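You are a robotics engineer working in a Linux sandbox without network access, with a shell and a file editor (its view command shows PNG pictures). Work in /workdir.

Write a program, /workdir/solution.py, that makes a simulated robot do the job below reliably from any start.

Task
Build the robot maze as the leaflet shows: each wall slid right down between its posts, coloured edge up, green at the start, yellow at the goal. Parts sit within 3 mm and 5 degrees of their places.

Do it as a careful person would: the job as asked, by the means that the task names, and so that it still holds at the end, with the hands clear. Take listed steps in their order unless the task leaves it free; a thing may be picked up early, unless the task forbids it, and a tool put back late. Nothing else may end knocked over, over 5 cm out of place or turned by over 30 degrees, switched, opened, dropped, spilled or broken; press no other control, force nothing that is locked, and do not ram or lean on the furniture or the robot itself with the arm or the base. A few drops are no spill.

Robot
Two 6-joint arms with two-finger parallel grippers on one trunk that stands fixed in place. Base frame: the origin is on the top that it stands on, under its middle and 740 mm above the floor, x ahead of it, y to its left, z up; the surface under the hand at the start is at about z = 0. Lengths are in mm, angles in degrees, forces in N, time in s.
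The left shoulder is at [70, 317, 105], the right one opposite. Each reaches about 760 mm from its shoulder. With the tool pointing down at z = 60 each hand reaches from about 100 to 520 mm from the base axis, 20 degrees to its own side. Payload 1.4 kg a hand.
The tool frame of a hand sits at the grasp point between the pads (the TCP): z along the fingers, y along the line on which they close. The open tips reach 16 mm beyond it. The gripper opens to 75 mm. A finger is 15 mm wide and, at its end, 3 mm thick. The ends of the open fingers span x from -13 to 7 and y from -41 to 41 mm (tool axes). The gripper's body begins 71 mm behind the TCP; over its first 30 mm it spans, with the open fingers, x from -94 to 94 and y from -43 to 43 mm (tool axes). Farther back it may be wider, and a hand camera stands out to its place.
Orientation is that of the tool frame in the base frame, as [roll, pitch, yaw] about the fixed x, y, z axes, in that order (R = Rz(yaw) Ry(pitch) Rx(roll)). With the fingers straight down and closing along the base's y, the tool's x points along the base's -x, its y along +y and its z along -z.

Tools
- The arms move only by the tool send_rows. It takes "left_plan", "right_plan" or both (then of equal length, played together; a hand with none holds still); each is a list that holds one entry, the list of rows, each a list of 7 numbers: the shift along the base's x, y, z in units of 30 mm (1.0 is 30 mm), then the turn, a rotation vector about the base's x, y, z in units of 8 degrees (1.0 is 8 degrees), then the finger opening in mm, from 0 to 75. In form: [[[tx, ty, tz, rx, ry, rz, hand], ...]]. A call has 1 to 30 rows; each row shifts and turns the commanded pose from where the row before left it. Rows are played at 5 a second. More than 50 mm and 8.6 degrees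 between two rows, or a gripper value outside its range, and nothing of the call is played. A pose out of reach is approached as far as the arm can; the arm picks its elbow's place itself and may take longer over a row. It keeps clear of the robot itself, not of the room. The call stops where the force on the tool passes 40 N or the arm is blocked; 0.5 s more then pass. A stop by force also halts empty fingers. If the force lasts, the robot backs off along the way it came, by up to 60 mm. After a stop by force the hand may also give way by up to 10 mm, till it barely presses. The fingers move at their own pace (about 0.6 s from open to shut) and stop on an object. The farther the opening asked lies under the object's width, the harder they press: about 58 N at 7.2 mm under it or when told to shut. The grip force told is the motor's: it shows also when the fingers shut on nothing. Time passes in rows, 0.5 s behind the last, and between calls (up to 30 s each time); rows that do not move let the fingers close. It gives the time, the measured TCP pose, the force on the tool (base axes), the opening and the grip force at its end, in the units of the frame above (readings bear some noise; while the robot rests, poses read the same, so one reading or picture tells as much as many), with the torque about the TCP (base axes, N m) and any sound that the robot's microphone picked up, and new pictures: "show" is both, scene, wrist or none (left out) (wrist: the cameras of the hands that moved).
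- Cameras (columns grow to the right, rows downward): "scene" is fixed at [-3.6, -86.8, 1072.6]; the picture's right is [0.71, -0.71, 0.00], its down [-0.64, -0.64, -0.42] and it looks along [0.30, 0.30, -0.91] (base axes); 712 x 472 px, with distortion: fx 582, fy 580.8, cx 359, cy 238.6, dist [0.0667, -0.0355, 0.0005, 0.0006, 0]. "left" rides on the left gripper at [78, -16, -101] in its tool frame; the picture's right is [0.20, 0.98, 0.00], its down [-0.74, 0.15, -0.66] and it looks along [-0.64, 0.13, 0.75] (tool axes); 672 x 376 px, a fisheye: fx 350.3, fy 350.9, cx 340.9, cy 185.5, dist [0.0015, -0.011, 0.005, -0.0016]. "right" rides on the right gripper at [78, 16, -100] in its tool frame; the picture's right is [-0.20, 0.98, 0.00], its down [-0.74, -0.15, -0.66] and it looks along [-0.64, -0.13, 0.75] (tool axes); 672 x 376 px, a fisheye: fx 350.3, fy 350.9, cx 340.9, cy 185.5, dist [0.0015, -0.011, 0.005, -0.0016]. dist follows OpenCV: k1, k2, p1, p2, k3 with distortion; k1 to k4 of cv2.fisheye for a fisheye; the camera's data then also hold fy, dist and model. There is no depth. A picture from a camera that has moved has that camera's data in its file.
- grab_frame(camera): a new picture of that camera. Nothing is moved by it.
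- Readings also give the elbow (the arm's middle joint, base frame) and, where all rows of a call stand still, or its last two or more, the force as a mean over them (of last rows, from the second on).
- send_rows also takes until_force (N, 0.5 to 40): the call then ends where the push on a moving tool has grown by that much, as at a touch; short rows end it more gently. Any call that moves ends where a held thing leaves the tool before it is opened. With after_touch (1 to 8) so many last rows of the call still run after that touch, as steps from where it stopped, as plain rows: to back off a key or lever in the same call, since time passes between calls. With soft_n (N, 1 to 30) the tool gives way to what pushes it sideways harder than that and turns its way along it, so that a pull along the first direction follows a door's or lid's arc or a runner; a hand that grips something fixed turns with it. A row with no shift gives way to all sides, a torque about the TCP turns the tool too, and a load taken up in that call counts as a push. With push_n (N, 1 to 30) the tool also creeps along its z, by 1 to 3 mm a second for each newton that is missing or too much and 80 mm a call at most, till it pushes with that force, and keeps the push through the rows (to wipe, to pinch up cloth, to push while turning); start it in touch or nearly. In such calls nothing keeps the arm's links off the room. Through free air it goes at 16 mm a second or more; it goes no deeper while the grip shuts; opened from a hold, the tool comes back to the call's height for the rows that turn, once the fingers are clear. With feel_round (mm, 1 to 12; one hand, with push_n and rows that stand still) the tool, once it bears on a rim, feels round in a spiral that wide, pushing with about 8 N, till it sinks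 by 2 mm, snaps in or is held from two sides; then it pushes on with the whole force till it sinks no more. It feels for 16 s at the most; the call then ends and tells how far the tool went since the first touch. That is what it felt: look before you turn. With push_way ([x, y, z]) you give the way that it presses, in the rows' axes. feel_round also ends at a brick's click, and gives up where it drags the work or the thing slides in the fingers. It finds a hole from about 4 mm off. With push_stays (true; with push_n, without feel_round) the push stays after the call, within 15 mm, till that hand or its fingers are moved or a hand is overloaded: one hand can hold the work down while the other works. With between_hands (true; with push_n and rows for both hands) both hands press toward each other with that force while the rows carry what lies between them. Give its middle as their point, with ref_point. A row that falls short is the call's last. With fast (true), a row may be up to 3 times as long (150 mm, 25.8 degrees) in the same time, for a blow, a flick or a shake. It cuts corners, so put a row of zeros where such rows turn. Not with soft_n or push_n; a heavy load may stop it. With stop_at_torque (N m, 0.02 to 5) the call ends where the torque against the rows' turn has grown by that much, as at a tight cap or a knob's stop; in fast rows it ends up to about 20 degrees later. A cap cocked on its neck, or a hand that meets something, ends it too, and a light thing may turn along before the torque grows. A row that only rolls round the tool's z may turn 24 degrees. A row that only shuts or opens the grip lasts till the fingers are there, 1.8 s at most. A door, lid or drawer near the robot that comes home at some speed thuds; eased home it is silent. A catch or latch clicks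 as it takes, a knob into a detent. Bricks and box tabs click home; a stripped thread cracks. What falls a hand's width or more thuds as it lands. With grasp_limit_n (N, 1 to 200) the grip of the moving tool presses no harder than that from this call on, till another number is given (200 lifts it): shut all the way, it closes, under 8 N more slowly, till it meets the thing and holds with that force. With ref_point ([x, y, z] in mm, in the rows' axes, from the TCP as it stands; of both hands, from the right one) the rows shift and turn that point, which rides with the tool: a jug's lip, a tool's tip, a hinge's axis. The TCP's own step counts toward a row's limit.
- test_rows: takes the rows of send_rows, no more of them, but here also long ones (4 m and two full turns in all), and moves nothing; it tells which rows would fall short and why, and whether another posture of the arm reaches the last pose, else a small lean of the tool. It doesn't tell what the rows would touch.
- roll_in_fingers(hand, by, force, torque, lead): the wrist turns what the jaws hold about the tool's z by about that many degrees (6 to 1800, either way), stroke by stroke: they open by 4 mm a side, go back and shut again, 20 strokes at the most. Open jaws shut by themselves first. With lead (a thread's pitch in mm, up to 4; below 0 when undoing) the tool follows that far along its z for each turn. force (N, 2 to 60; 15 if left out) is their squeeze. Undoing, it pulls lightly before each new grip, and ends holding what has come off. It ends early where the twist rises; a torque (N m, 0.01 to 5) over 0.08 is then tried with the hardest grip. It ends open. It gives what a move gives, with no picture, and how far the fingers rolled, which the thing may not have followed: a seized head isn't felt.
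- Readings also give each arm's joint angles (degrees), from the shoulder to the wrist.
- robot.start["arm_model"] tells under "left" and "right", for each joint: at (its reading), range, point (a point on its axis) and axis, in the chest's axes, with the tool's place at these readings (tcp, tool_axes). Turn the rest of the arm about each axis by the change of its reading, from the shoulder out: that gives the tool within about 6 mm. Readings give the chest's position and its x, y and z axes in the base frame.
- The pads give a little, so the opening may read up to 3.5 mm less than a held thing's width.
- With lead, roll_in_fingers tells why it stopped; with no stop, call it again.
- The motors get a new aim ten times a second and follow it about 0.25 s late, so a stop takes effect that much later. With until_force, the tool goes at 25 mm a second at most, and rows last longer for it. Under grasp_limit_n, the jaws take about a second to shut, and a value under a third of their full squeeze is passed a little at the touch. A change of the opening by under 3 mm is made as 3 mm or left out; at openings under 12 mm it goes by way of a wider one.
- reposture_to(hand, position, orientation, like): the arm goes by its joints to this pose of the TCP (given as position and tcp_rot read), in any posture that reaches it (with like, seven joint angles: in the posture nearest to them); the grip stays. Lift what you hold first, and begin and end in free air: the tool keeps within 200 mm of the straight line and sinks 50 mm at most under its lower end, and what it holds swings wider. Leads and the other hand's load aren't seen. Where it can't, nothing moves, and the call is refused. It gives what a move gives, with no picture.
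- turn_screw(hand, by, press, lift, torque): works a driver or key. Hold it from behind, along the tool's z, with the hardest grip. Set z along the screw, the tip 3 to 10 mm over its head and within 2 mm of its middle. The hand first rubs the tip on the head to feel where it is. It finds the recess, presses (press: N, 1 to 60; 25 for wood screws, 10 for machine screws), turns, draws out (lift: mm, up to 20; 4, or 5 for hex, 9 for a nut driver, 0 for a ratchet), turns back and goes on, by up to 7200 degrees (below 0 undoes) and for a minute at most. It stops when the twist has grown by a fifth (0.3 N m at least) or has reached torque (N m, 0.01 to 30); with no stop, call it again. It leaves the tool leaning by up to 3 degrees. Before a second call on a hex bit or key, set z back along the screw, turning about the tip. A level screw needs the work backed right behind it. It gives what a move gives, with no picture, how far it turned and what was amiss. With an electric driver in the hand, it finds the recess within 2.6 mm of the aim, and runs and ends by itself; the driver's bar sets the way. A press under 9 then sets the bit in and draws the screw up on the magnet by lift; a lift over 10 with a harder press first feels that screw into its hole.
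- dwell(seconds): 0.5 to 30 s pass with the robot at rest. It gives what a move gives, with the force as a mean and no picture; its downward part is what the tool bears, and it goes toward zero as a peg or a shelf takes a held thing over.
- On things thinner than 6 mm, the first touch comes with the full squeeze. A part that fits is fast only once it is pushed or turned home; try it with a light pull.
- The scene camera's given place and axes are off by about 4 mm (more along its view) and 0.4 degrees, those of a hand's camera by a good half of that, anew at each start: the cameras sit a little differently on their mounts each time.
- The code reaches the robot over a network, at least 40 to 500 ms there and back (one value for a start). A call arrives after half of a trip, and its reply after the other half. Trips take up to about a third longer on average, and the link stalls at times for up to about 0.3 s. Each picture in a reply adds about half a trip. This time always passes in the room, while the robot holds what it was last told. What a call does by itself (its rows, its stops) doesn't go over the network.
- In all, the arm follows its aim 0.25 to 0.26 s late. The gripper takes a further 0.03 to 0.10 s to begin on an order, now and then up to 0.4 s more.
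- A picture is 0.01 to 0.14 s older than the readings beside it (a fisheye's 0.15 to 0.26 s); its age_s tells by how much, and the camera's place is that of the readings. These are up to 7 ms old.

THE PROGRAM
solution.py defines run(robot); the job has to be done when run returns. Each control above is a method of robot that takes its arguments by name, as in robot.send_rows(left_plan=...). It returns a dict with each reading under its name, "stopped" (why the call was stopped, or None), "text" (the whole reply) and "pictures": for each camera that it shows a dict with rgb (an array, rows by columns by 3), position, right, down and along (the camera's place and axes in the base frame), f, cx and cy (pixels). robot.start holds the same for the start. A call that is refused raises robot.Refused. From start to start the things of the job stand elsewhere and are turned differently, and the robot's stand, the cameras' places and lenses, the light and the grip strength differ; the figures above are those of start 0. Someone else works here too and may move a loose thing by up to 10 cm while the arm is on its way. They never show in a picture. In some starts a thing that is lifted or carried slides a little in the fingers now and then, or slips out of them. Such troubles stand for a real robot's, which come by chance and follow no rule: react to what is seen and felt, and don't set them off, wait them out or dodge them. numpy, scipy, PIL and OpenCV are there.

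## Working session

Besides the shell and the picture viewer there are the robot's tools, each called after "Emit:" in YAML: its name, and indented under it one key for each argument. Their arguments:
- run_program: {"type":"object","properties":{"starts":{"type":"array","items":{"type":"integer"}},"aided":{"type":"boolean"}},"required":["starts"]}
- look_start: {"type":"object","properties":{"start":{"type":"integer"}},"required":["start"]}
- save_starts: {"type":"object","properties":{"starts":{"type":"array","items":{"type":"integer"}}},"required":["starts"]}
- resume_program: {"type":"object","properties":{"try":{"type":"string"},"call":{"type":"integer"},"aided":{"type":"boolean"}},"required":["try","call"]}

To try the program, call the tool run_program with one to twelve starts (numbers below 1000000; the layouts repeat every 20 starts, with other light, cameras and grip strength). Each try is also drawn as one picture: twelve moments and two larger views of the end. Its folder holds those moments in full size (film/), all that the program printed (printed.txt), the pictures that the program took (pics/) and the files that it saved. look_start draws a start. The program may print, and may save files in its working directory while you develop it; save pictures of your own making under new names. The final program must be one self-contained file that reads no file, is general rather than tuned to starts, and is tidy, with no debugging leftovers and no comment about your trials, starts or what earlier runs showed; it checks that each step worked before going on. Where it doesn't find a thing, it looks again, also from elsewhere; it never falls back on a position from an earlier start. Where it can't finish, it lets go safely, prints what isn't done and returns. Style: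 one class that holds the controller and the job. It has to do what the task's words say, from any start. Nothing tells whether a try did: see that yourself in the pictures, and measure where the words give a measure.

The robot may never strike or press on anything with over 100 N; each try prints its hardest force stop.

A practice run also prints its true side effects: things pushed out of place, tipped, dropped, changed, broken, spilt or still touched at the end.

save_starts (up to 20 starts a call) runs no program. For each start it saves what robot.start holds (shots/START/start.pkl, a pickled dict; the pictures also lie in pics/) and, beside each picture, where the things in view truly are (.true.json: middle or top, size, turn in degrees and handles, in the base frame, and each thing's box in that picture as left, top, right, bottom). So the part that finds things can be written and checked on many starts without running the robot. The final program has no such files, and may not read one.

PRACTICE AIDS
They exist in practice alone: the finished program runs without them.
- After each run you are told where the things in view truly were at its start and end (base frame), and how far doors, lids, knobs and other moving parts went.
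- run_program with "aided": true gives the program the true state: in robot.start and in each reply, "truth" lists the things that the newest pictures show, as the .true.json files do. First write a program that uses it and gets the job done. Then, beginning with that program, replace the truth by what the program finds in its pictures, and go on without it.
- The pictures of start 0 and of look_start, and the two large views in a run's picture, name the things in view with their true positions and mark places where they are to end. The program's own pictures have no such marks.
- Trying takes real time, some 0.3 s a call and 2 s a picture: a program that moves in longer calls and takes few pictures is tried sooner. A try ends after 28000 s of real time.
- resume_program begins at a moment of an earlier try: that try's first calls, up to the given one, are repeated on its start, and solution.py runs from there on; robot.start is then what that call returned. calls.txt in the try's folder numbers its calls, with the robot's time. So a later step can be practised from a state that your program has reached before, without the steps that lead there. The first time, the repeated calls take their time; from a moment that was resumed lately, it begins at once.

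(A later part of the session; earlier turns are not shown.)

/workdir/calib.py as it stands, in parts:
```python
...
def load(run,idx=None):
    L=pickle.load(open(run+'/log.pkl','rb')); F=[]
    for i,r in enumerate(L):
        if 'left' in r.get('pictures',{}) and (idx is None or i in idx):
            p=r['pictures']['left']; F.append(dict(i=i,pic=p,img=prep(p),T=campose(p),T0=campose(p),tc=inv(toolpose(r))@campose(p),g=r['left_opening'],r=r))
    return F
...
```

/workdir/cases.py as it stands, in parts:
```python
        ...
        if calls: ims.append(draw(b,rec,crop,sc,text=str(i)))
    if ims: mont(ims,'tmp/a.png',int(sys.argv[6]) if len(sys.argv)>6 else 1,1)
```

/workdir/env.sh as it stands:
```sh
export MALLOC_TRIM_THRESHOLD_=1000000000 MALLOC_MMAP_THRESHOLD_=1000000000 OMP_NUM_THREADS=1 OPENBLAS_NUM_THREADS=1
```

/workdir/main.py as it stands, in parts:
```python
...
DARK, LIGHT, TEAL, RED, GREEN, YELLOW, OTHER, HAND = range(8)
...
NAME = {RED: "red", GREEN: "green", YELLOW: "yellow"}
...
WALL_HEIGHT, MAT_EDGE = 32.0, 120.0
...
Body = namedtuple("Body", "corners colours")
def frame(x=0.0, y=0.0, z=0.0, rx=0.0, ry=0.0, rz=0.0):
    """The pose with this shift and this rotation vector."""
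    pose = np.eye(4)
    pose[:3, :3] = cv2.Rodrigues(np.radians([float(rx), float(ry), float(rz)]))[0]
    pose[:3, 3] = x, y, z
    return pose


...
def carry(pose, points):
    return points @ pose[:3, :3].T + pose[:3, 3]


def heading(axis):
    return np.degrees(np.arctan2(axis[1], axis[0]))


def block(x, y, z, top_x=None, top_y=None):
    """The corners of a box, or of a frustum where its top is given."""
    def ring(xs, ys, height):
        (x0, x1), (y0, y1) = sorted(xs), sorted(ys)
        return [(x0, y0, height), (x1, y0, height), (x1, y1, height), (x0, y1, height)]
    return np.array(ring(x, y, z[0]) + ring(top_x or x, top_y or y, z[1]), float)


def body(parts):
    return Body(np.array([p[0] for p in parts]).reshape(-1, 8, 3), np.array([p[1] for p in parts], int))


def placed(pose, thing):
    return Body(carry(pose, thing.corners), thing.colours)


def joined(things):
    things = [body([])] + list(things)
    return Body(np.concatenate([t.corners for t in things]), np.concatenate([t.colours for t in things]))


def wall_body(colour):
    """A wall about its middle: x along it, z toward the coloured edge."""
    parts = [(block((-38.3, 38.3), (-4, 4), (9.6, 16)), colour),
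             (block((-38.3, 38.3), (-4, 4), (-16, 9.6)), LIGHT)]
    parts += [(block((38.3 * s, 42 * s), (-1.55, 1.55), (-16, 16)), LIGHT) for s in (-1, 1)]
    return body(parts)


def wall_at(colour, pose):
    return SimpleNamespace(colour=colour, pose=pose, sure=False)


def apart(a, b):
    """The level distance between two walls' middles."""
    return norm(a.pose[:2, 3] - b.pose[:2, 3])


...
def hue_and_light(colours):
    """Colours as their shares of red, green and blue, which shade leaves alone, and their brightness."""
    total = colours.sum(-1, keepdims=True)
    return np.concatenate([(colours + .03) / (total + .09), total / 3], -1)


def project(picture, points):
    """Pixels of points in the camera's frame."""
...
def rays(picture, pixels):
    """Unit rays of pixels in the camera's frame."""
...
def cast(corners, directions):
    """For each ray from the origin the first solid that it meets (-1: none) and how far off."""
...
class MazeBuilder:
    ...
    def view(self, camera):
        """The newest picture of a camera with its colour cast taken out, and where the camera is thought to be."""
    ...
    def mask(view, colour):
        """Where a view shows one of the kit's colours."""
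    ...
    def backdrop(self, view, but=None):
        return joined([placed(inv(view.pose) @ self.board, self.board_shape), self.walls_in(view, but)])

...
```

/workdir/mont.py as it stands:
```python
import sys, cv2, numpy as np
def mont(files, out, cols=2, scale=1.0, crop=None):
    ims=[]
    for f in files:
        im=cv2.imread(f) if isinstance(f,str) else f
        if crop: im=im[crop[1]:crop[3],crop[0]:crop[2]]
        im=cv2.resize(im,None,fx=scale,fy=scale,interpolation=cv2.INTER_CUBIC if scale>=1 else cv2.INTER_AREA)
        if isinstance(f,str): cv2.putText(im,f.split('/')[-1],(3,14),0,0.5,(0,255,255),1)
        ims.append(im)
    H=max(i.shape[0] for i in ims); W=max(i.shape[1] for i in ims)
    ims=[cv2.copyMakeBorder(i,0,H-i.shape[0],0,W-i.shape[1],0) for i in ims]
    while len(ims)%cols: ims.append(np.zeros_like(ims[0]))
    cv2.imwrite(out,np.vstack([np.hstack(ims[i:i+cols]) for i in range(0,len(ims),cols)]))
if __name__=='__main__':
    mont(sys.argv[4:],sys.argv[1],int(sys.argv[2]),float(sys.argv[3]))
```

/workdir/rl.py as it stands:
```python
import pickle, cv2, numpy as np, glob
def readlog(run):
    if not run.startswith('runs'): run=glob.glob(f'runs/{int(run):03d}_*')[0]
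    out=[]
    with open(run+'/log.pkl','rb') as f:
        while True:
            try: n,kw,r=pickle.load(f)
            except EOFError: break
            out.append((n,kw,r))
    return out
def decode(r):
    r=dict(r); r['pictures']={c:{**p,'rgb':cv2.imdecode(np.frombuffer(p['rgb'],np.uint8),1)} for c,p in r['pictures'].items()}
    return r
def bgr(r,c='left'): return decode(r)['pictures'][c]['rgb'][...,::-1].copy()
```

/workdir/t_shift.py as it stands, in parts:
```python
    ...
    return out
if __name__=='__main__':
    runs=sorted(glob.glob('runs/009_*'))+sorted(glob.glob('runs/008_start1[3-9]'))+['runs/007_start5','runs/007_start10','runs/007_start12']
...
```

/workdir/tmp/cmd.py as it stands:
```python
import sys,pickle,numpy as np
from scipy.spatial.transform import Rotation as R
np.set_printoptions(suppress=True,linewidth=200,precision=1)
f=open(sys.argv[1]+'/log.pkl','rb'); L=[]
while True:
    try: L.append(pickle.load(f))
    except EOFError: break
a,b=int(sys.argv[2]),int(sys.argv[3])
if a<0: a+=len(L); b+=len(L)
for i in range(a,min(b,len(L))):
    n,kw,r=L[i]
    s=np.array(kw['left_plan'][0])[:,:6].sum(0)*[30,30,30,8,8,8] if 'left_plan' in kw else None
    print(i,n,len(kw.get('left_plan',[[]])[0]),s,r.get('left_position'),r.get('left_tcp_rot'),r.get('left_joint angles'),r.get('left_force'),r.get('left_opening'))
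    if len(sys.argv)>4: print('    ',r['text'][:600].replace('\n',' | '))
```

Emit:
run_program:
  starts: [0,3,5,6,7,8,9,10]
  aided: true

```text
start 0: the program crashed; ended at 116 s after 40 calls; force stops 0; side effects: none; picture: runs/016_start0/film.png
truly, at the start (base frame, mm): red-topped wall middle [238.0, 506.0, 23.0], turned -90.0 degrees; red-topped wall middle [284.0, 54.0, 23.0], turned -90.0 degrees; red-topped wall middle [330.0, 506.0, 23.0], turned -90.0 degrees; red-topped wall middle [376.0, 54.0, 23.0], turned -90.0 degrees; yellow-topped wall middle [284.0, 506.0, 23.0], turned -90.0 degrees; green-topped wall middle [330.0, 54.0, 23.0], turned -90.0 degrees; red-topped wall middle [395.0, 473.0, 23.0], turned 98.0 degrees; red-topped wall middle [422.0, 506.0, 23.0], turned -90.0 degrees; red-topped wall middle [238.0, 54.0, 23.0], turned -90.0 degrees; red-topped wall middle [422.0, 54.0, 23.0], turned -90.0 degrees; red scrap tray middle [315.0, -185.0, 13.0], turned -90.0 degrees; new servo middle [275.0, -470.0, 24.0], turned -82.0 degrees; leaflet middle [587.0, -450.0, 133.0], turned -90.0 degrees; burnt servo middle [405.0, -565.0, 24.0], turned -102.0 degrees; scanner head middle [284.0, -565.0, 19.0], turned -75.0 degrees
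truly, at the end (base frame, mm): red-topped wall middle [238.0, 506.0, 23.0], turned -90.0 degrees; red-topped wall middle [284.0, 54.0, 23.0], turned -90.0 degrees; red-topped wall middle [330.0, 506.0, 23.0], turned -90.0 degrees; red-topped wall middle [376.0, 54.0, 23.0], turned -90.0 degrees; yellow-topped wall middle [398.0, 225.0, 16.0], turned 96.0 degrees; green-topped wall middle [330.0, 54.0, 23.0], turned -90.0 degrees; red-topped wall middle [395.0, 484.0, 19.0], turned 49.0 degrees; red-topped wall middle [466.0, 364.0, 6.0], turned -103.0 degrees; red-topped wall middle [238.0, 54.0, 23.0], turned -90.0 degrees; red-topped wall middle [422.0, 54.0, 23.0], turned -90.0 degrees; red scrap tray middle [315.0, -185.0, 13.0], turned -90.0 degrees; new servo middle [275.0, -470.0, 24.0], turned -82.0 degrees; leaflet middle [587.0, -450.0, 133.0], turned -90.0 degrees; leaflet middle [593.0, 286.0, 133.0], turned -93.0 degrees; burnt servo middle [405.0, -565.0, 24.0], turned -102.0 degrees; scanner head middle [284.0, -565.0, 19.0], turned -75.0 degrees
0, 32.0], 'yaw': -103.0, 'tilt': 90, 'foot_top_z': [2.0, 10.0]}
   [call 29 send_rows t=84.4]
   [call 30 send_rows t=89.4]
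   [call 31 send_rows t=94.0]
  pick red [393.5 468.5  22.6  -0.   -0.1  97.8] moved 3.2 room 60
   [call 32 send_rows t=96.8]
  refit [393.7 467.9  23.2  -0.   -0.2  97.9] 0.99 182
   [call 36 send_rows t=102.6]
  held [-1.15  1.7  13.97  0.07 -1.04  0.5 ] 0.92 131 True
  grip 7.2 57.5
   [call 37 send_rows t=108.3]
  held [-1.25  1.48 14.24  0.43 -0.71  0.65] 0.91 138 True
  gauge [ 0.17 -1.14 48.08  0.4  -0.33 -0.05] [-0.8, 0.4, 1.8]
   [call 38 send_rows t=111.0]
  located False 0.68 152 [-3.4  -6.   -0.66 -1.62 -0.77 -2.32]
mishap the board or the held wall could not be made out
   [call 40 send_rows t=115.4]
Traceback (most recent call last):
  File "solution.py", line 1055, in _exp
    s.fill(index, False); continue
    ~~~~~~^^^^^^^^^^^^^^
  File "solution.py", line 912, in fill
    self.insert(place)
    ~~~~~~~~~~~^^^^^^^
  File "solution.py", line 849, in insert
    hand = self.line_up(slot)
  File "solution.py", line 840, in line_up
    hand, lean, miss = self.gauge(slot)
                       ~~~~~~~~~~^^^^^^
  File "solution.py", line 998, in g
    out = fn(self, *a, **k)
  File "solution.py", line 829, in gauge
    raise RuntimeError("the board or the held wall could not be made out")
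RuntimeError: the board or the held wall could not be made out

During handling of the above exception, another exception occurred:

Traceback (most recent call last):
  File "solution.py", line 1032, in run
    _run(_Proxy(robot))
    ~~~~^^^^^^^^^^^^^^^
  File "solution.py", line 966, in run
    MazeBuilder(robot).run()
    ~~~~~~~~~~~~~~~~~~~~~~^^
  File "solution.py", line 1077, in _exp
    if s.held: s.put_back()
               ~~~~~~~~~~^^
  File "solution.py", line 881, in put_back
    self.settle(target)
    ~~~~~~~~~~~^^^^^^^^
  File "solution.py", line 371, in settle
    self.play(self.route(lead[0]) + lead[1:], grip, "wrist")
    ~~~~~~~~~^^^^^^^^^^^^^^^^^^^^^^^^^^^^^^^^^^^^^^^^^^^^^^^
  File "solution.py", line 349, in play
    raise RuntimeError(self.reply["stopped"] or "a pose was out of reach")
RuntimeError: stopped in row 11 (left hand): the held thing left the tool; the commanded pose is now the measured one

start 3: the program ran to its end; ended at 333 s after 119 calls; force stops 0; side effects: none; picture: runs/016_start3/film.png
truly, at the start (base frame, mm): red-topped wall middle [188.0, 506.0, 23.0], turned -90.0 degrees; red-topped wall middle [234.0, 54.0, 23.0], turned -90.0 degrees; red-topped wall middle [280.0, 506.0, 23.0], turned -90.0 degrees; red-topped wall middle [326.0, 54.0, 23.0], turned -90.0 degrees; yellow-topped wall middle [234.0, 506.0, 23.0], turned -90.0 degrees; green-topped wall middle [280.0, 54.0, 23.0], turned -90.0 degrees; red-topped wall middle [326.0, 506.0, 23.0], turned -90.0 degrees; red-topped wall middle [372.0, 506.0, 23.0], turned -90.0 degrees; red-topped wall middle [188.0, 54.0, 23.0], turned -90.0 degrees; red-topped wall middle [372.0, 54.0, 23.0], turned -90.0 degrees; leaflet middle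 [537.0, -450.0, 133.0], turned -90.0 degrees; red scrap tray middle [265.0, -185.0, 13.0], turned -90.0 degrees; new servo middle [225.0, -470.0, 24.0], turned -82.0 degrees; burnt servo middle [355.0, -565.0, 24.0], turned -102.0 degrees; scanner head middle [234.0, -565.0, 19.0], turned -75.0 degrees
truly, at the end (base frame, mm): red-topped wall middle [213.0, 279.0, 20.0], turned 109.0 degrees; red-topped wall middle [235.0, 145.0, 28.0], turned 0.0 degrees; red-topped wall middle [280.0, 506.0, 23.0], turned -90.0 degrees; red-topped wall middle [346.0, 56.0, 16.0], turned -90.0 degrees; yellow-topped wall middle [330.0, 275.0, 28.0], turned 138.0 degrees; green-topped wall middle [227.0, 329.0, 16.0], turned -75.0 degrees; red-topped wall middle [325.0, 415.0, 28.0], turned -179.0 degrees; red-topped wall middle [370.0, 370.0, 28.0], turned -90.0 degrees; red-topped wall middle [131.0, 68.0, 5.0], turned -90.0 degrees; red-topped wall middle [372.0, 54.0, 23.0], turned -90.0 degrees; leaflet middle [537.0, -450.0, 133.0], turned -90.0 degrees; red scrap tray middle [265.0, -185.0, 13.0], turned -90.0 degrees; new servo middle [225.0, -470.0, 24.0], turned -82.0 degrees; burnt servo middle [355.0, -565.0, 24.0], turned -102.0 degrees; scanner head middle [234.0, -565.0, 19.0], turned -75.0 degrees; leaflet middle [564.0, 297.0, 133.0], turned -88.0 degrees
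                                                                                                                                                                                                                                                                                                                                                                                                                                                                                                                                                                                                                                                                                                                                                                                                                                                                                                                                                                                                                                                                                                                                                                                                                                                                                                                                                                                                                                                                                                                                                                                                                                                                                                                                                                                                                                                                                                                                                                                                                                                                                                                                                                                                                                                                                                                                                                                                                                                                                                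                                                                                   
real 149 cpu 16

start 5: the program ran to its end; ended at 351 s after 133 calls; force stops 0; side effects: none; picture: runs/016_start5/film.png
truly, at the start (base frame, mm): red-topped wall middle [238.0, 506.0, 23.0], turned -90.0 degrees; red-topped wall middle [284.0, 54.0, 23.0], turned -90.0 degrees; red-topped wall middle [330.0, 506.0, 23.0], turned -90.0 degrees; red-topped wall middle [376.0, 54.0, 23.0], turned -90.0 degrees; yellow-topped wall middle [284.0, 506.0, 23.0], turned -90.0 degrees; green-topped wall middle [330.0, 54.0, 23.0], turned -90.0 degrees; red-topped wall middle [376.0, 506.0, 23.0], turned -90.0 degrees; red-topped wall middle [422.0, 506.0, 23.0], turned -90.0 degrees; red-topped wall middle [238.0, 54.0, 23.0], turned -90.0 degrees; red-topped wall middle [422.0, 54.0, 23.0], turned -90.0 degrees; red scrap tray middle [315.0, -185.0, 13.0], turned -90.0 degrees; new servo middle [275.0, -470.0, 24.0], turned -82.0 degrees; leaflet middle [587.0, -450.0, 133.0], turned -90.0 degrees; burnt servo middle [405.0, -565.0, 24.0], turned -102.0 degrees; scanner head middle [284.0, -565.0, 19.0], turned -75.0 degrees
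truly, at the end (base frame, mm): red-topped wall middle [200.0, 479.0, 8.0], turned -104.0 degrees; red-topped wall middle [274.0, 74.0, 20.0], turned -90.0 degrees; red-topped wall middle [330.0, 506.0, 23.0], turned -90.0 degrees; red-topped wall middle [375.0, 235.0, 28.0], turned 0.0 degrees; yellow-topped wall middle [420.0, 190.0, 28.0], turned 90.0 degrees; green-topped wall middle [296.0, 315.0, 28.0], turned -59.0 degrees; red-topped wall middle [375.0, 415.0, 28.0], turned -180.0 degrees; red-topped wall middle [420.0, 370.0, 28.0], turned -90.0 degrees; red-topped wall middle [256.0, 65.0, 16.0], turned -90.0 degrees; red-topped wall middle [420.0, 280.0, 28.0], turned -90.0 degrees; red scrap tray middle [315.0, -185.0, 13.0], turned -90.0 degrees; new servo middle [275.0, -470.0, 24.0], turned -82.0 degrees; leaflet middle [587.0, -450.0, 133.0], turned -90.0 degrees; burnt servo middle [405.0, -565.0, 24.0], turned -102.0 degrees; scanner head middle [284.0, -565.0, 19.0], turned -75.0 degrees; leaflet middle [595.0, 293.0, 133.0], turned -87.0 degrees
                                                                                                                                                                                                                                                                                                                                                                                                                                                                                                                                                                                                                                                                                                                                                                                                                                                                                                                                                                                                                                                                                                                                                                                                                                                                                                                                                                  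                                                                                                                                                                                                                                                                                                                                                                                                                                                                                                                                                                                                                                                                                                                                                                                                                                                                                                                                                                                                                                                                                                                                                                                                                 
real 160 cpu 17

start 6: the program ran to its end; ended at 374 s after 143 calls; force stops 0; side effects: none; picture: runs/016_start6/film.png
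truly, at the start (base frame, mm): red-topped wall middle [238.0, 506.0, 23.0], turned -90.0 degrees; red-topped wall middle [284.0, 54.0, 23.0], turned -90.0 degrees; red-topped wall middle [330.0, 506.0, 23.0], turned -90.0 degrees; red-topped wall middle [376.0, 54.0, 23.0], turned -90.0 degrees; yellow-topped wall middle [284.0, 506.0, 23.0], turned -90.0 degrees; green-topped wall middle [330.0, 54.0, 23.0], turned -90.0 degrees; red-topped wall middle [376.0, 506.0, 23.0], turned -90.0 degrees; red-topped wall middle [422.0, 506.0, 23.0], turned -90.0 degrees; red-topped wall middle [238.0, 54.0, 23.0], turned -90.0 degrees; red-topped wall middle [422.0, 54.0, 23.0], turned -90.0 degrees; red scrap tray middle [315.0, -185.0, 13.0], turned -90.0 degrees; new servo middle [275.0, -470.0, 24.0], turned -82.0 degrees; leaflet middle [587.0, -450.0, 133.0], turned -90.0 degrees; burnt servo middle [405.0, -565.0, 24.0], turned -102.0 degrees; scanner head middle [284.0, -565.0, 19.0], turned -75.0 degrees
truly, at the end (base frame, mm): red-topped wall middle [285.0, 325.0, 28.0], turned -180.0 degrees; red-topped wall middle [285.0, 145.0, 28.0], turned 0.0 degrees; red-topped wall middle [349.0, 474.0, 16.0], turned -91.0 degrees; red-topped wall middle [375.0, 235.0, 28.0], turned 0.0 degrees; yellow-topped wall middle [267.0, 468.0, 18.0], turned -130.0 degrees; green-topped wall middle [349.0, 80.0, 16.0], turned -92.0 degrees; red-topped wall middle [420.0, 370.0, 28.0], turned -90.0 degrees; red-topped wall middle [420.0, 280.0, 28.0], turned -90.0 degrees; red-topped wall middle [264.0, 89.0, 16.0], turned -77.0 degrees; red-topped wall middle [193.0, 193.0, 6.0], turned -86.0 degrees; red scrap tray middle [315.0, -185.0, 13.0], turned -90.0 degrees; new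 servo middle [275.0, -470.0, 24.0], turned -82.0 degrees; leaflet middle [587.0, -450.0, 133.0], turned -90.0 degrees; burnt servo middle [405.0, -565.0, 24.0], turned -102.0 degrees; scanner head middle [284.0, -565.0, 19.0], turned -75.0 degrees
                                                                                                                                                                                                                                                                                                                                                                                                                                                                                                                                                                                                                                                                                                                                                                                                                                                                                                                                                                                                                                                                                                                                                                                                                                                                                                                                                                                                                                                                                                                                                                                                                                                                                                                                                                                                                                                                                                                                                                                                                                                                                                                                                                                                                                       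                                                                                                                                                                                                                                                                                                                                            
real 165 cpu 19

start 7: the program ran to its end; ended at 389 s after 145 calls; force stops 0; side effects: none; picture: runs/016_start7/film.png
truly, at the start (base frame, mm): red-topped wall middle [238.0, 506.0, 23.0], turned -90.0 degrees; red-topped wall middle [284.0, 54.0, 23.0], turned -90.0 degrees; red-topped wall middle [330.0, 506.0, 23.0], turned -90.0 degrees; red-topped wall middle [376.0, 54.0, 23.0], turned -90.0 degrees; yellow-topped wall middle [284.0, 506.0, 23.0], turned -90.0 degrees; green-topped wall middle [330.0, 54.0, 23.0], turned -90.0 degrees; red-topped wall middle [376.0, 506.0, 23.0], turned -90.0 degrees; red-topped wall middle [422.0, 506.0, 23.0], turned -90.0 degrees; red-topped wall middle [238.0, 54.0, 23.0], turned -90.0 degrees; red-topped wall middle [422.0, 54.0, 23.0], turned -90.0 degrees; red scrap tray middle [315.0, -185.0, 13.0], turned -90.0 degrees; new servo middle [275.0, -470.0, 24.0], turned -82.0 degrees; leaflet middle [587.0, -450.0, 133.0], turned -90.0 degrees; burnt servo middle [405.0, -565.0, 24.0], turned -102.0 degrees; scanner head middle [284.0, -565.0, 19.0], turned -75.0 degrees
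truly, at the end (base frame, mm): red-topped wall middle [285.0, 325.0, 28.0], turned -180.0 degrees; red-topped wall middle [285.0, 145.0, 28.0], turned 0.0 degrees; red-topped wall middle [330.0, 508.0, 23.0], turned -90.0 degrees; red-topped wall middle [375.0, 235.0, 28.0], turned 0.0 degrees; yellow-topped wall middle [420.0, 190.0, 28.0], turned 90.0 degrees; green-topped wall middle [285.0, 415.0, 28.0], turned 1.0 degrees; red-topped wall middle [374.0, 362.0, 16.0], turned -37.0 degrees; red-topped wall middle [423.0, 488.0, 31.0], turned -104.0 degrees; red-topped wall middle [237.0, 41.0, 23.0], turned -90.0 degrees; red-topped wall middle [269.0, 114.0, 9.0], turned 0.0 degrees; red scrap tray middle [315.0, -185.0, 13.0], turned -90.0 degrees; new servo middle [275.0, -470.0, 24.0], turned -82.0 degrees; leaflet middle [587.0, -450.0, 133.0], turned -90.0 degrees; burnt servo middle [405.0, -565.0, 24.0], turned -102.0 degrees; scanner head middle [284.0, -565.0, 19.0], turned -75.0 degrees; leaflet middle [609.0, 281.0, 133.0], turned -95.0 degrees
                                                                                                                                                                                                                                                                                                                                                                                                                                                                                                                                                                                                                                                                                                                                                                                                                                                                                                                                                                                                                                                                                                                                                                                                                                                                                                                                                                       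                                                                                                                                                                                                                                                                                                                                                                                                                                                                                                                                                                                                                                                                                                                                                                                                                                                                                                                                                                                                                                                                                                                                                                                                            
real 172 cpu 18

start 8: the program ran to its end; ended at 317 s after 113 calls; force stops 0; side effects: none; picture: runs/016_start8/film.png
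truly, at the start (base frame, mm): red-topped wall middle [238.0, 506.0, 23.0], turned -90.0 degrees; red-topped wall middle [284.0, 54.0, 23.0], turned -90.0 degrees; red-topped wall middle [330.0, 506.0, 23.0], turned -90.0 degrees; red-topped wall middle [376.0, 54.0, 23.0], turned -90.0 degrees; yellow-topped wall middle [284.0, 506.0, 23.0], turned -90.0 degrees; green-topped wall middle [330.0, 54.0, 23.0], turned -90.0 degrees; red-topped wall middle [376.0, 506.0, 23.0], turned -90.0 degrees; red-topped wall middle [422.0, 506.0, 23.0], turned -90.0 degrees; red-topped wall middle [238.0, 54.0, 23.0], turned -90.0 degrees; red-topped wall middle [422.0, 54.0, 23.0], turned -90.0 degrees; red scrap tray middle [315.0, -185.0, 13.0], turned -90.0 degrees; new servo middle [275.0, -470.0, 24.0], turned -82.0 degrees; leaflet middle [587.0, -450.0, 133.0], turned -90.0 degrees; burnt servo middle [405.0, -565.0, 24.0], turned -102.0 degrees; scanner head middle [284.0, -565.0, 19.0], turned -75.0 degrees
truly, at the end (base frame, mm): red-topped wall middle [240.0, 280.0, 28.0], turned 90.0 degrees; red-topped wall middle [258.0, 73.0, 16.0], turned -90.0 degrees; red-topped wall middle [285.0, 325.0, 28.0], turned -180.0 degrees; red-topped wall middle [375.0, 235.0, 28.0], turned 0.0 degrees; yellow-topped wall middle [353.0, 357.0, 28.0], turned -175.0 degrees; green-topped wall middle [297.0, 402.0, 16.0], turned -33.0 degrees; red-topped wall middle [376.0, 506.0, 23.0], turned -90.0 degrees; red-topped wall middle [422.0, 506.0, 23.0], turned -90.0 degrees; red-topped wall middle [261.0, 176.0, 16.0], turned -78.0 degrees; red-topped wall middle [423.0, 55.0, 23.0], turned -90.0 degrees; red scrap tray middle [315.0, -185.0, 13.0], turned -90.0 degrees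; new servo middle [275.0, -470.0, 24.0], turned -82.0 degrees; leaflet middle [587.0, -450.0, 133.0], turned -90.0 degrees; burnt servo middle [405.0, -565.0, 24.0], turned -102.0 degrees; scanner head middle [284.0, -565.0, 19.0], turned -75.0 degrees; leaflet middle [603.0, 230.0, 133.0], turned -85.0 degrees
                                                                                                                                                                                                                                                                                                                                                                                                                                                                                                                                                                                                                                                                                                                                                                                                                                                                                                                                                                                                                                                                                                                                                                                                                                                                                                                                                                                                                                                                                                                                                                                                                                                                                                                                                                                                                                                                                                                                                                                                                                                                                                                                                                      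                                                                                                                                                                                                                                                                                                                                                                                                             
real 138 cpu 15

start 9: the program ran to its end; ended at 350 s after 121 calls; force stops 0; side effects: none; picture: runs/016_start9/film.png
truly, at the start (base frame, mm): red-topped wall middle [238.0, 506.0, 23.0], turned -90.0 degrees; red-topped wall middle [284.0, 54.0, 23.0], turned -90.0 degrees; red-topped wall middle [330.0, 506.0, 23.0], turned -90.0 degrees; red-topped wall middle [376.0, 54.0, 23.0], turned -90.0 degrees; yellow-topped wall middle [284.0, 506.0, 23.0], turned -90.0 degrees; green-topped wall middle [330.0, 54.0, 23.0], turned -90.0 degrees; red-topped wall middle [376.0, 506.0, 23.0], turned -90.0 degrees; red-topped wall middle [422.0, 506.0, 23.0], turned -90.0 degrees; red-topped wall middle [238.0, 54.0, 23.0], turned -90.0 degrees; red-topped wall middle [422.0, 54.0, 23.0], turned -90.0 degrees; red scrap tray middle [315.0, -185.0, 13.0], turned -90.0 degrees; new servo middle [275.0, -470.0, 24.0], turned -82.0 degrees; leaflet middle [587.0, -450.0, 133.0], turned -90.0 degrees; burnt servo middle [405.0, -565.0, 24.0], turned -102.0 degrees; scanner head middle [284.0, -565.0, 19.0], turned -75.0 degrees
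truly, at the end (base frame, mm): red-topped wall middle [238.0, 506.0, 23.0], turned -90.0 degrees; red-topped wall middle [353.0, 198.0, 21.0], turned -12.0 degrees; red-topped wall middle [310.0, 502.0, 16.0], turned -90.0 degrees; red-topped wall middle [379.0, 220.0, 16.0], turned -12.0 degrees; yellow-topped wall middle [284.0, 508.0, 23.0], turned -89.0 degrees; green-topped wall middle [285.0, 415.0, 28.0], turned 0.0 degrees; red-topped wall middle [389.0, 444.0, 11.0], turned 180.0 degrees; red-topped wall middle [422.0, 505.0, 23.0], turned -89.0 degrees; red-topped wall middle [238.0, 54.0, 23.0], turned -90.0 degrees; red-topped wall middle [420.0, 280.0, 28.0], turned -90.0 degrees; red scrap tray middle [315.0, -185.0, 13.0], turned -90.0 degrees; new servo middle [275.0, -470.0, 24.0], turned -82.0 degrees; leaflet middle [587.0, -450.0, 133.0], turned -90.0 degrees; burnt servo middle [405.0, -565.0, 24.0], turned -102.0 degrees; scanner head middle [284.0, -565.0, 19.0], turned -75.0 degrees; leaflet middle [612.0, 279.0, 133.0], turned -89.0 degrees
                                                                                                                                                                                                                                                                                                                                                                                                                                                                                                                                                                                                                                                                                                                                                                                                                                                                                                                                                                                                                                                                                                                                                                                                                                                                                                                                                                 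                                                                                                                                                                                                                                                                                                                                                                                                                                                                                                                                                                                                                                                                                                                                                                                                                                                                                                                                                                                                                                                                                                                                                                                                                  
real 156 cpu 16

start 10: the program ran to its end; ended at 371 s after 119 calls; force stops 0; side effects: none; picture: runs/016_start10/film.png
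truly, at the start (base frame, mm): red-topped wall middle [238.0, 506.0, 23.0], turned -90.0 degrees; red-topped wall middle [284.0, 54.0, 23.0], turned -90.0 degrees; red-topped wall middle [330.0, 506.0, 23.0], turned -90.0 degrees; red-topped wall middle [376.0, 54.0, 23.0], turned -90.0 degrees; yellow-topped wall middle [284.0, 506.0, 23.0], turned -90.0 degrees; green-topped wall middle [330.0, 54.0, 23.0], turned -90.0 degrees; red-topped wall middle [376.0, 506.0, 23.0], turned -90.0 degrees; red-topped wall middle [422.0, 506.0, 23.0], turned -90.0 degrees; red-topped wall middle [238.0, 54.0, 23.0], turned -90.0 degrees; red-topped wall middle [422.0, 54.0, 23.0], turned -90.0 degrees; red scrap tray middle [315.0, -185.0, 13.0], turned -90.0 degrees; new servo middle [275.0, -470.0, 24.0], turned -82.0 degrees; leaflet middle [587.0, -450.0, 133.0], turned -90.0 degrees; burnt servo middle [405.0, -565.0, 24.0], turned -102.0 degrees; scanner head middle [284.0, -565.0, 19.0], turned -75.0 degrees
truly, at the end (base frame, mm): red-topped wall middle [238.0, 506.0, 23.0], turned -90.0 degrees; red-topped wall middle [303.0, 81.0, 16.0], turned -91.0 degrees; red-topped wall middle [285.0, 325.0, 28.0], turned -180.0 degrees; red-topped wall middle [376.0, 55.0, 23.0], turned -90.0 degrees; yellow-topped wall middle [420.0, 190.0, 28.0], turned 90.0 degrees; green-topped wall middle [330.0, 55.0, 23.0], turned -91.0 degrees; red-topped wall middle [420.0, 280.0, 28.0], turned 90.0 degrees; red-topped wall middle [201.0, 252.0, 6.0], turned -93.0 degrees; red-topped wall middle [422.0, 54.0, 23.0], turned -90.0 degrees; red scrap tray middle [315.0, -185.0, 13.0], turned -90.0 degrees; new servo middle [275.0, -470.0, 24.0], turned -82.0 degrees; leaflet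 middle [587.0, -450.0, 133.0], turned -90.0 degrees; burnt servo middle [405.0, -565.0, 24.0], turned -102.0 degrees; scanner head middle [284.0, -565.0, 19.0], turned -75.0 degrees; leaflet middle [607.0, 320.0, 133.0], turned -93.0 degrees
                                                                                                                                                                                                                                                                                                                                                                                                                                                                                                                                                                                                                                                                                                                                                                                                                                                                                                                                                                                                                                                                                                                                                                                                                                                                                                                                                                                                                                                                                                                                                                                                                                                                                                                                                                                                                                                                                                                                                                                                                                                                                                                                                                                                                                             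                                                                                                                                                                                                                                                                                                                                      
real 158 cpu 17
```

```bash
cd /workdir && source env.sh && python3 tmp/cmd.py runs/016_start0 36 42 | cut -c1-200; cat > dl.py <<'EOF'
import pickle,glob,numpy as np,cv2,types
def drops(pat='runs/016_*/drops.pkl'):
    out=[]
    for f in sorted(glob.glob(pat),key=lambda f:int(f.split('start')[1].split('/')[0])):
        for i,d in enumerate(pickle.load(open(f,'rb'))):
            d['run']=f.split('/')[1]; d['n']=i
            for v in d['views']: v['image']=v['image'].astype(np.float16)
            out.append(d)
    return out
EOF
python3 - <<'EOF'
from dl import *
from mont import mont
import main as M
D=drops(); ims=[]
for k,d in enumerate(D):
    t=d['truth']; print(k,d['run'][4:],d['index'],M.NAME[d['colour']],t['centre'],t['yaw'],'tilt',t['tilt'],t['foot_top_z'],[v.get('located') for v in d['views'][1:]])
    v=d['views'][1]; c=M.project(v['picture'],M.carry(np.linalg.inv(v['pose']),np.array(t['centre'])))
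    x,y=np.clip(c.astype(int),[100,80],[572,296]); im=v['picture']['rgb'][y-80:y+80,x-100:x+100,::-1].copy()
    cv2.putText(im,str(k),(3,14),0,.5,(0,255,255),2); ims.append(im)
mont(ims,'tmp/a.png',8,1)
EOF
```

```text
36 send_rows 5 [-0. -0. 45.  0. -0.  0.] [394.8, 472.7, 68.3] [177.9, 0.4, -79.7] [-32.9, 29.1, 0.0, 80.7, 71.9, 91.2, 67.3] [-1.5, 0.8, -4.1] 7.2
37 send_rows 24 [-21.2 -61.1   9.5   0.7   2.9 -97.4] [374.6, 413.3, 91.1] [177.7, -1.0, -177.0] [-16.8, 23.9, 0.0, 83.5, 73.1, 92.5, -13.8] [-0.8, 0.4, 1.8] 7.2
38 send_rows 9 [  0.    1.3 -11.1  -0.2   0.3   0. ] [375.5, 414.7, 79.7] [177.9, -1.4, -177.0] [-17.0, 24.8, 0.0, 84.9, 71.2, 92.4, -14.0] [-0.4, 1.1, 1.5] 7.2
39 send_rows 3 [-0.  -0.  25.3  0.  -0.  -0. ] [373.4, 413.8, 96.8] [178.1, -2.2, -177.0] [-16.9, 24.7, 0.0, 81.2, 75.7, 92.4, -13.9] [-4.6, -0.8, -2.9] 7.2
40 send_rows 24 [ 23.   60.  -48.8  -1.   -0.7  98. ] [386.7, 457.1, 101.0] [179.5, -1.2, -112.9] [-30.0, 29.4, 0.0, 73.2, 78.7, 89.7, 37.1] [-1.7, -0.7, 0.1] 0.0
0 start0 0 yellow [398.0, 225.0, 16.0] 96.0 tilt 90 [12.0, 20.0] [True, True]
1 start0 2 red [466.0, 364.0, 6.0] -103.0 tilt 90 [2.0, 10.0] [True, True]
2 start3 0 yellow [330.0, 275.0, 28.0] 138.0 tilt 0 [12.0, 44.0] [True, True]
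3 start3 4 green [227.0, 329.0, 16.0] -75.0 tilt 90 [12.0, 20.0] [True, True]
4 start3 6 red [346.0, 56.0, 16.0] -90.0 tilt 109 [7.0, 25.0] [True, True]
5 start3 8 red [213.0, 279.0, 20.0] 109.0 tilt 73 [12.0, 29.0] [True, True]
6 start5 3 red [375.0, 415.0, 28.0] -180.0 tilt 0 [12.0, 44.0] [True, True]
7 start5 4 green [296.0, 315.0, 28.0] -59.0 tilt 0 [12.0, 44.0] [True, True]
8 start5 7 red [286.0, 73.0, 31.0] -70.0 tilt 0 [15.0, 47.0] [True, True]
9 start5 8 red [200.0, 479.0, 8.0] -104.0 tilt 99 [0.0, 16.0] [True, True]
10 start5 9 red [256.0, 65.0, 16.0] -90.0 tilt 111 [7.0, 26.0] [True, True]
11 start6 0 yellow [267.0, 468.0, 18.0] -130.0 tilt 84 [9.0, 27.0] [True, True]
12 start6 3 red [349.0, 474.0, 16.0] -91.0 tilt 109 [7.0, 25.0] [True, True]
13 start6 4 green [349.0, 80.0, 16.0] -92.0 tilt 108 [7.0, 25.0] [True, True]
14 start6 8 red [264.0, 89.0, 16.0] -77.0 tilt 73 [5.0, 27.0] [True, True]
15 start6 9 red [193.0, 193.0, 6.0] -86.0 tilt 84 [0.0, 12.0] [True, True]
16 start7 1 red [423.0, 488.0, 31.0] -104.0 tilt 0 [15.0, 47.0] [True, False]
17 start7 2 red [374.0, 362.0, 16.0] -37.0 tilt 90 [12.0, 20.0] [True, True]
18 start7 3 red [330.0, 508.0, 23.0] -90.0 tilt 0 [7.0, 39.0] [True, True]
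19 start7 8 red [238.0, 53.0, 23.0] -90.0 tilt 0 [7.0, 39.0] [True, True]
20 start7 9 red [269.0, 114.0, 9.0] 0.0 tilt 80 [2.0, 15.0] [True, True]
21 start8 0 yellow [353.0, 357.0, 28.0] -175.0 tilt 0 [12.0, 44.0] [True, True]
22 start8 1 red [423.0, 55.0, 23.0] -90.0 tilt 0 [7.0, 39.0] [False, True]
23 start8 4 green [297.0, 402.0, 16.0] -33.0 tilt 90 [12.0, 20.0] [True, True]
24 start8 7 red [258.0, 73.0, 16.0] -90.0 tilt 71 [7.0, 25.0] [True, True]
25 start8 9 red [261.0, 176.0, 16.0] -78.0 tilt 90 [12.0, 20.0] [True, True]
26 start9 2 red [422.0, 495.0, 23.0] -90.0 tilt 0 [7.0, 39.0] [True, True]
27 start9 3 red [389.0, 444.0, 11.0] 180.0 tilt 110 [2.0, 20.0] [True, True]
28 start9 5 red [310.0, 502.0, 16.0] -90.0 tilt 71 [7.0, 25.0] [True, False]
29 start9 6 red [377.0, 216.0, 16.0] -15.0 tilt 90 [12.0, 20.0] [True, True]
30 start9 7 red [353.0, 198.0, 21.0] -12.0 tilt 107 [12.0, 29.0] [True, True]
31 start10 2 red [395.0, 483.0, 16.0] -90.0 tilt 70 [7.0, 25.0] [True, True]
32 start10 4 green [330.0, 55.0, 23.0] -91.0 tilt 0 [7.0, 39.0] [True, True]
33 start10 6 red [376.0, 55.0, 23.0] -90.0 tilt 0 [7.0, 39.0] [False, True]
34 start10 7 red [303.0, 81.0, 16.0] -91.0 tilt 109 [7.0, 25.0] [True, True]
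35 start10 8 red [201.0, 252.0, 6.0] -93.0 tilt 90 [2.0, 10.0] [True, True]
```

View /workdir/tmp/a.png

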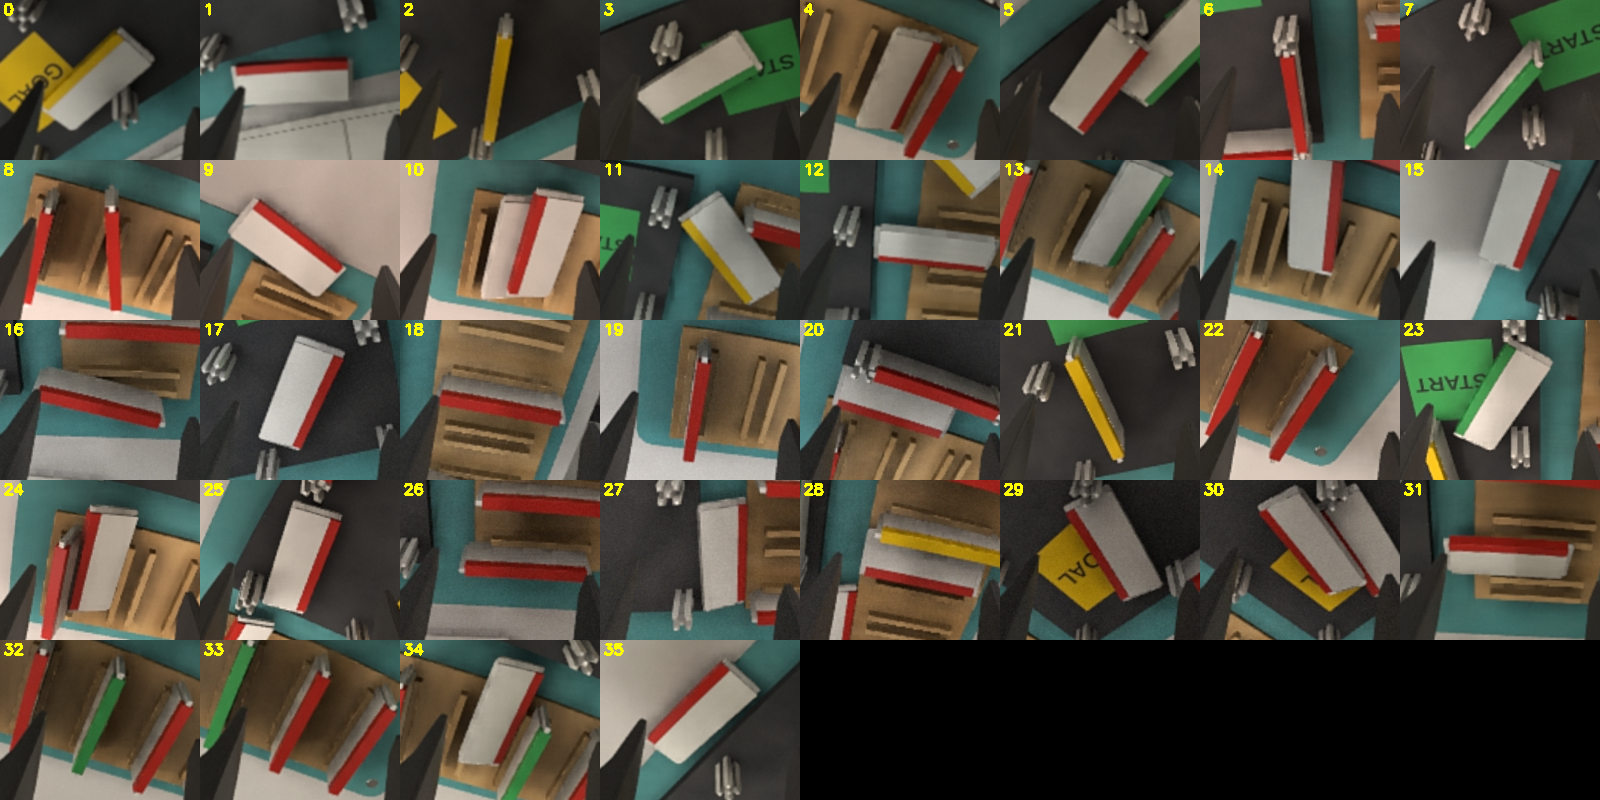

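```bash
cd /workdir && source env.sh && cat > hunt.py <<'EOF'
from main import *
import main as M
from dl import drops
from rl import readlog, decode
import types, time, sys
np.set_printoptions(suppress=True,precision=1,linewidth=200)

MAT = body([(block((-MAT_EDGE, MAT_EDGE), (-285, 285), (-12, -9)), TEAL)])

class H(MazeBuilder):
    def evidence(self, view, colour):
        """For every other pixel: how much it speaks for an unknown wall's light part and for its coloured edge,
        and how far off the known things are."""
        known = joined([self.backdrop(view), placed(inv(view.pose) @ self.board, MAT), view.gripper])
        image = view.image[::2, ::2]
        pixels = 2.0 * np.moveaxis(np.indices(image.shape[:2])[::-1], 0, -1).reshape(-1, 2)
        solid, depth = (a.reshape(image.shape[:2]) for a in cast(known.corners, rays(view.picture, pixels)))
        expected = np.r_[known.colours, LIGHT][solid]
        dark = np.median(image[expected == DARK]) if (expected == DARK).sum() > 200 else .2
        light = (image.max(-1) < 1.3 * image.min(-1)) & (image.min(-1) > 1.4 * dark)
        layers = []
        for kind, shows, worth in ((LIGHT, light, 1), (colour, self.mask(view, colour)[::2, ::2], 3)):
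            known_here = cv2.dilate((expected == kind).astype(np.uint8), np.ones((3, 3)))
            layers.append(worth * np.where(shows, 1 - .9 * known_here, -1))
        return np.dstack(layers + [np.minimum(depth, 1e4)]).astype(np.float32)

    def agreement(self, view, evidence, poses, points, normals):
        """How well walls at these poses account for the evidence, in mm² of their surface."""
        poses = (inv(view.pose) @ poses).astype(np.float32)
        turned = poses[:, :3, :3].transpose(0, 2, 1)
        at = points @ turned + poses[:, None, :3, 3]
        far = norm(at, axis=-1)
        pixels = project(view.picture, at).astype(np.float32) / 2
        light, colour, depth = np.moveaxis(cv2.remap(evidence, pixels, None, cv2.INTER_LINEAR), -1, 0)
        facing = np.maximum(0, -((normals @ turned) * at).sum(-1) / far) * (far < depth + 3)
        size = (np.median(far) / far)**2
        return (np.where(points[:, 2] > 9.6, colour, light) * facing * size).mean(1)

    def search(self, colour, views, near=None):
        rng = np.random.default_rng(0)
        evidence = [self.evidence(view, colour) for view in views]
        first = views[0]
        odds = np.maximum(evidence[0][..., :2] - .3, 0).sum(-1)
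        pixels = 2.0 * np.argwhere(odds > 0)[:, ::-1]
        if not len(pixels): return None, 0
        N = 4000
        way = rays(first.picture, pixels[rng.choice(len(pixels), N, p=odds[odds > 0] / odds.sum())]) @ first.pose[:3, :3].T
        height = rng.uniform(4, 35, N)
        middles = first.pose[:3, 3] + way * ((height - first.pose[2, 3]) / np.minimum(way[:, 2], -.05))[:, None]
        turns = Rotation.from_euler("xz", np.c_[rng.choice([0, 70, 90, 110], N), rng.uniform(0, 360, N)], degrees=True)
        poses = np.tile(np.eye(4), (N, 1, 1))
        poses[:, :3, :3], poses[:, :3, 3] = turns.as_matrix(), middles
        half = np.array([38.3, 4, 16])
        corners = wall_body(colour).corners.reshape(-1, 3)
        for stage, spread in enumerate(np.geomspace(8, .5, 24)):
            axis = rng.choice(3, 250, p=(1 / half) / (1 / half).sum())
            normals = np.eye(3)[axis] * rng.choice([-1, 1], (250, 1))
            points = half * np.where(normals, normals, rng.uniform(-1, 1, (250, 3)))
            score = sum(self.agreement(v, e, poses, points.astype(np.float32), normals.astype(np.float32)) for v, e in zip(views, evidence)) / len(views)
            score -= .02 * np.maximum(0, -(poses[:, 2, :3] @ corners.T + poses[:, 2, 3:]).min(1))
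            score -= np.abs((inv(self.board) @ poses)[:, 0, 3] + 40) > 230
            if near is not None: score -= norm(poses[:, :3, 3] - near, axis=1) > 45
            order = np.argsort(-score)
            keep = []
            left = order[:600]
            while len(keep) < max(4, 40 - 2 * stage) and len(left):
                keep.append(left[0])
                left = left[np.abs((poses[left, :3] - poses[left[0], :3]) * [30, 10, 20, 1]).max((1, 2)) > 1.2 * spread]
            best, top = poses[keep], score[keep]
            poses = np.repeat(best, 800 // len(best), 0)
            steps = np.tile(np.eye(4), (len(poses), 1, 1))
            noise = rng.normal(size=(len(poses), 6)) * spread * rng.uniform(0, 1, (len(poses), 1))
            steps[:, :3, :3], steps[:, :3, 3] = Rotation.from_rotvec(noise[:, 3:] * [3, 2, 2], degrees=True).as_matrix(), noise[:, :3]
            poses = poses @ steps
        return best[0], top[0]

def builder(d, extra):
    s = H(types.SimpleNamespace(start=decode(S0), Refused=Exception))
    s.board = d['board']; s.loose = [wall_at(*w) for w in d['loose']] + extra; s.built = dict(enumerate(wall_at(*w) for w in d['built']))
    views = []
    for v in d['views']:
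        v = SimpleNamespace(**v); v.image = v.image.astype(np.float32); v.layers = hue_and_light(v.image); v.gripper = Body(*v.grip); views.append(v)
    return s, views
S0 = readlog('runs/016_start3')[0][2]
def err(d, pose):
    t = d['truth']; bx = 280 if 'start3' in d['run'] else 330
    p = frame(bx, 280, 12) @ inv(d['board']) @ pose
    return np.r_[p[:3, 3] - t['centre'], (heading(p[:3, 0]) - t['yaw'] + 90) % 180 - 90, np.degrees(np.arccos(p[2, 2])) - t['tilt']]
if __name__ == '__main__':
    import pickle
    D = drops(); res = {}; run = None
    for k, d in enumerate(D):
        if d['run'] != run: extra = []; run = d['run']
        if k == 6: continue
        # drop the walls that were put on the loose list although they lie
        s, views = builder(d, extra); t = time.time()
        s.loose = [w for w in s.loose if w in extra or all(apart(w, e) > 30 for e in extra)]
        p0, s0 = s.search(d['colour'], views[:1])
        p1, s1 = s.search(d['colour'], views[1:], views[0].pose[:3, 3] * 0 + d['truth']['centre'])
        print(k, d['truth']['tilt'], 'scene', err(d, p0), round(s0, 3), 'hand', err(d, p1), round(s1, 3), round(time.time() - t, 1), flush=True)
        extra.append(wall_at(d['colour'], p1)); res[k] = p1
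    pickle.dump(res, open('tmp/res.pkl', 'wb'))
EOF
timeout 570 python3 hunt.py 2>&1 | tail -40
```

```text
0 90 scene [-3.5 -3.   9.8 -1.3  9.8] 0.272 hand [-0.7  0.1  2.1 -4.1 -1.2] 0.362 3.1
1 90 scene [-211.  -538.    64.9   11.9  -64.4] 0.381 hand [ 0.1  0.1  6.  -2.1 16.5] 0.189 2.5
2 0 scene [ 3.5  2.9 -8.5 -1.1  4.3] 0.383 hand [ 0.6  2.  -0.9  0.1  3.5] 0.393 2.5
3 90 scene [-2.7 -4.9 15.4 -0.3 -9.3] 0.319 hand [  0.6  -1.8   0.9   3.  -16.5] 0.385 2.5
4 109 scene [-108.3 -232.3   89.1    5.7  -91.4] 0.371 hand [-0.6 -1.2  0.4 -1.7 -2.2] 0.346 2.5
Traceback (most recent call last):
  File "/workdir/hunt.py", line 97, in <module>
    s.loose = [w for w in s.loose if w in extra or all(apart(w, e) > 30 for e in extra)]
                                     ^^^^^^^^^^
ValueError: The truth value of an array with more than one element is ambiguous. Use a.any() or a.all()
```

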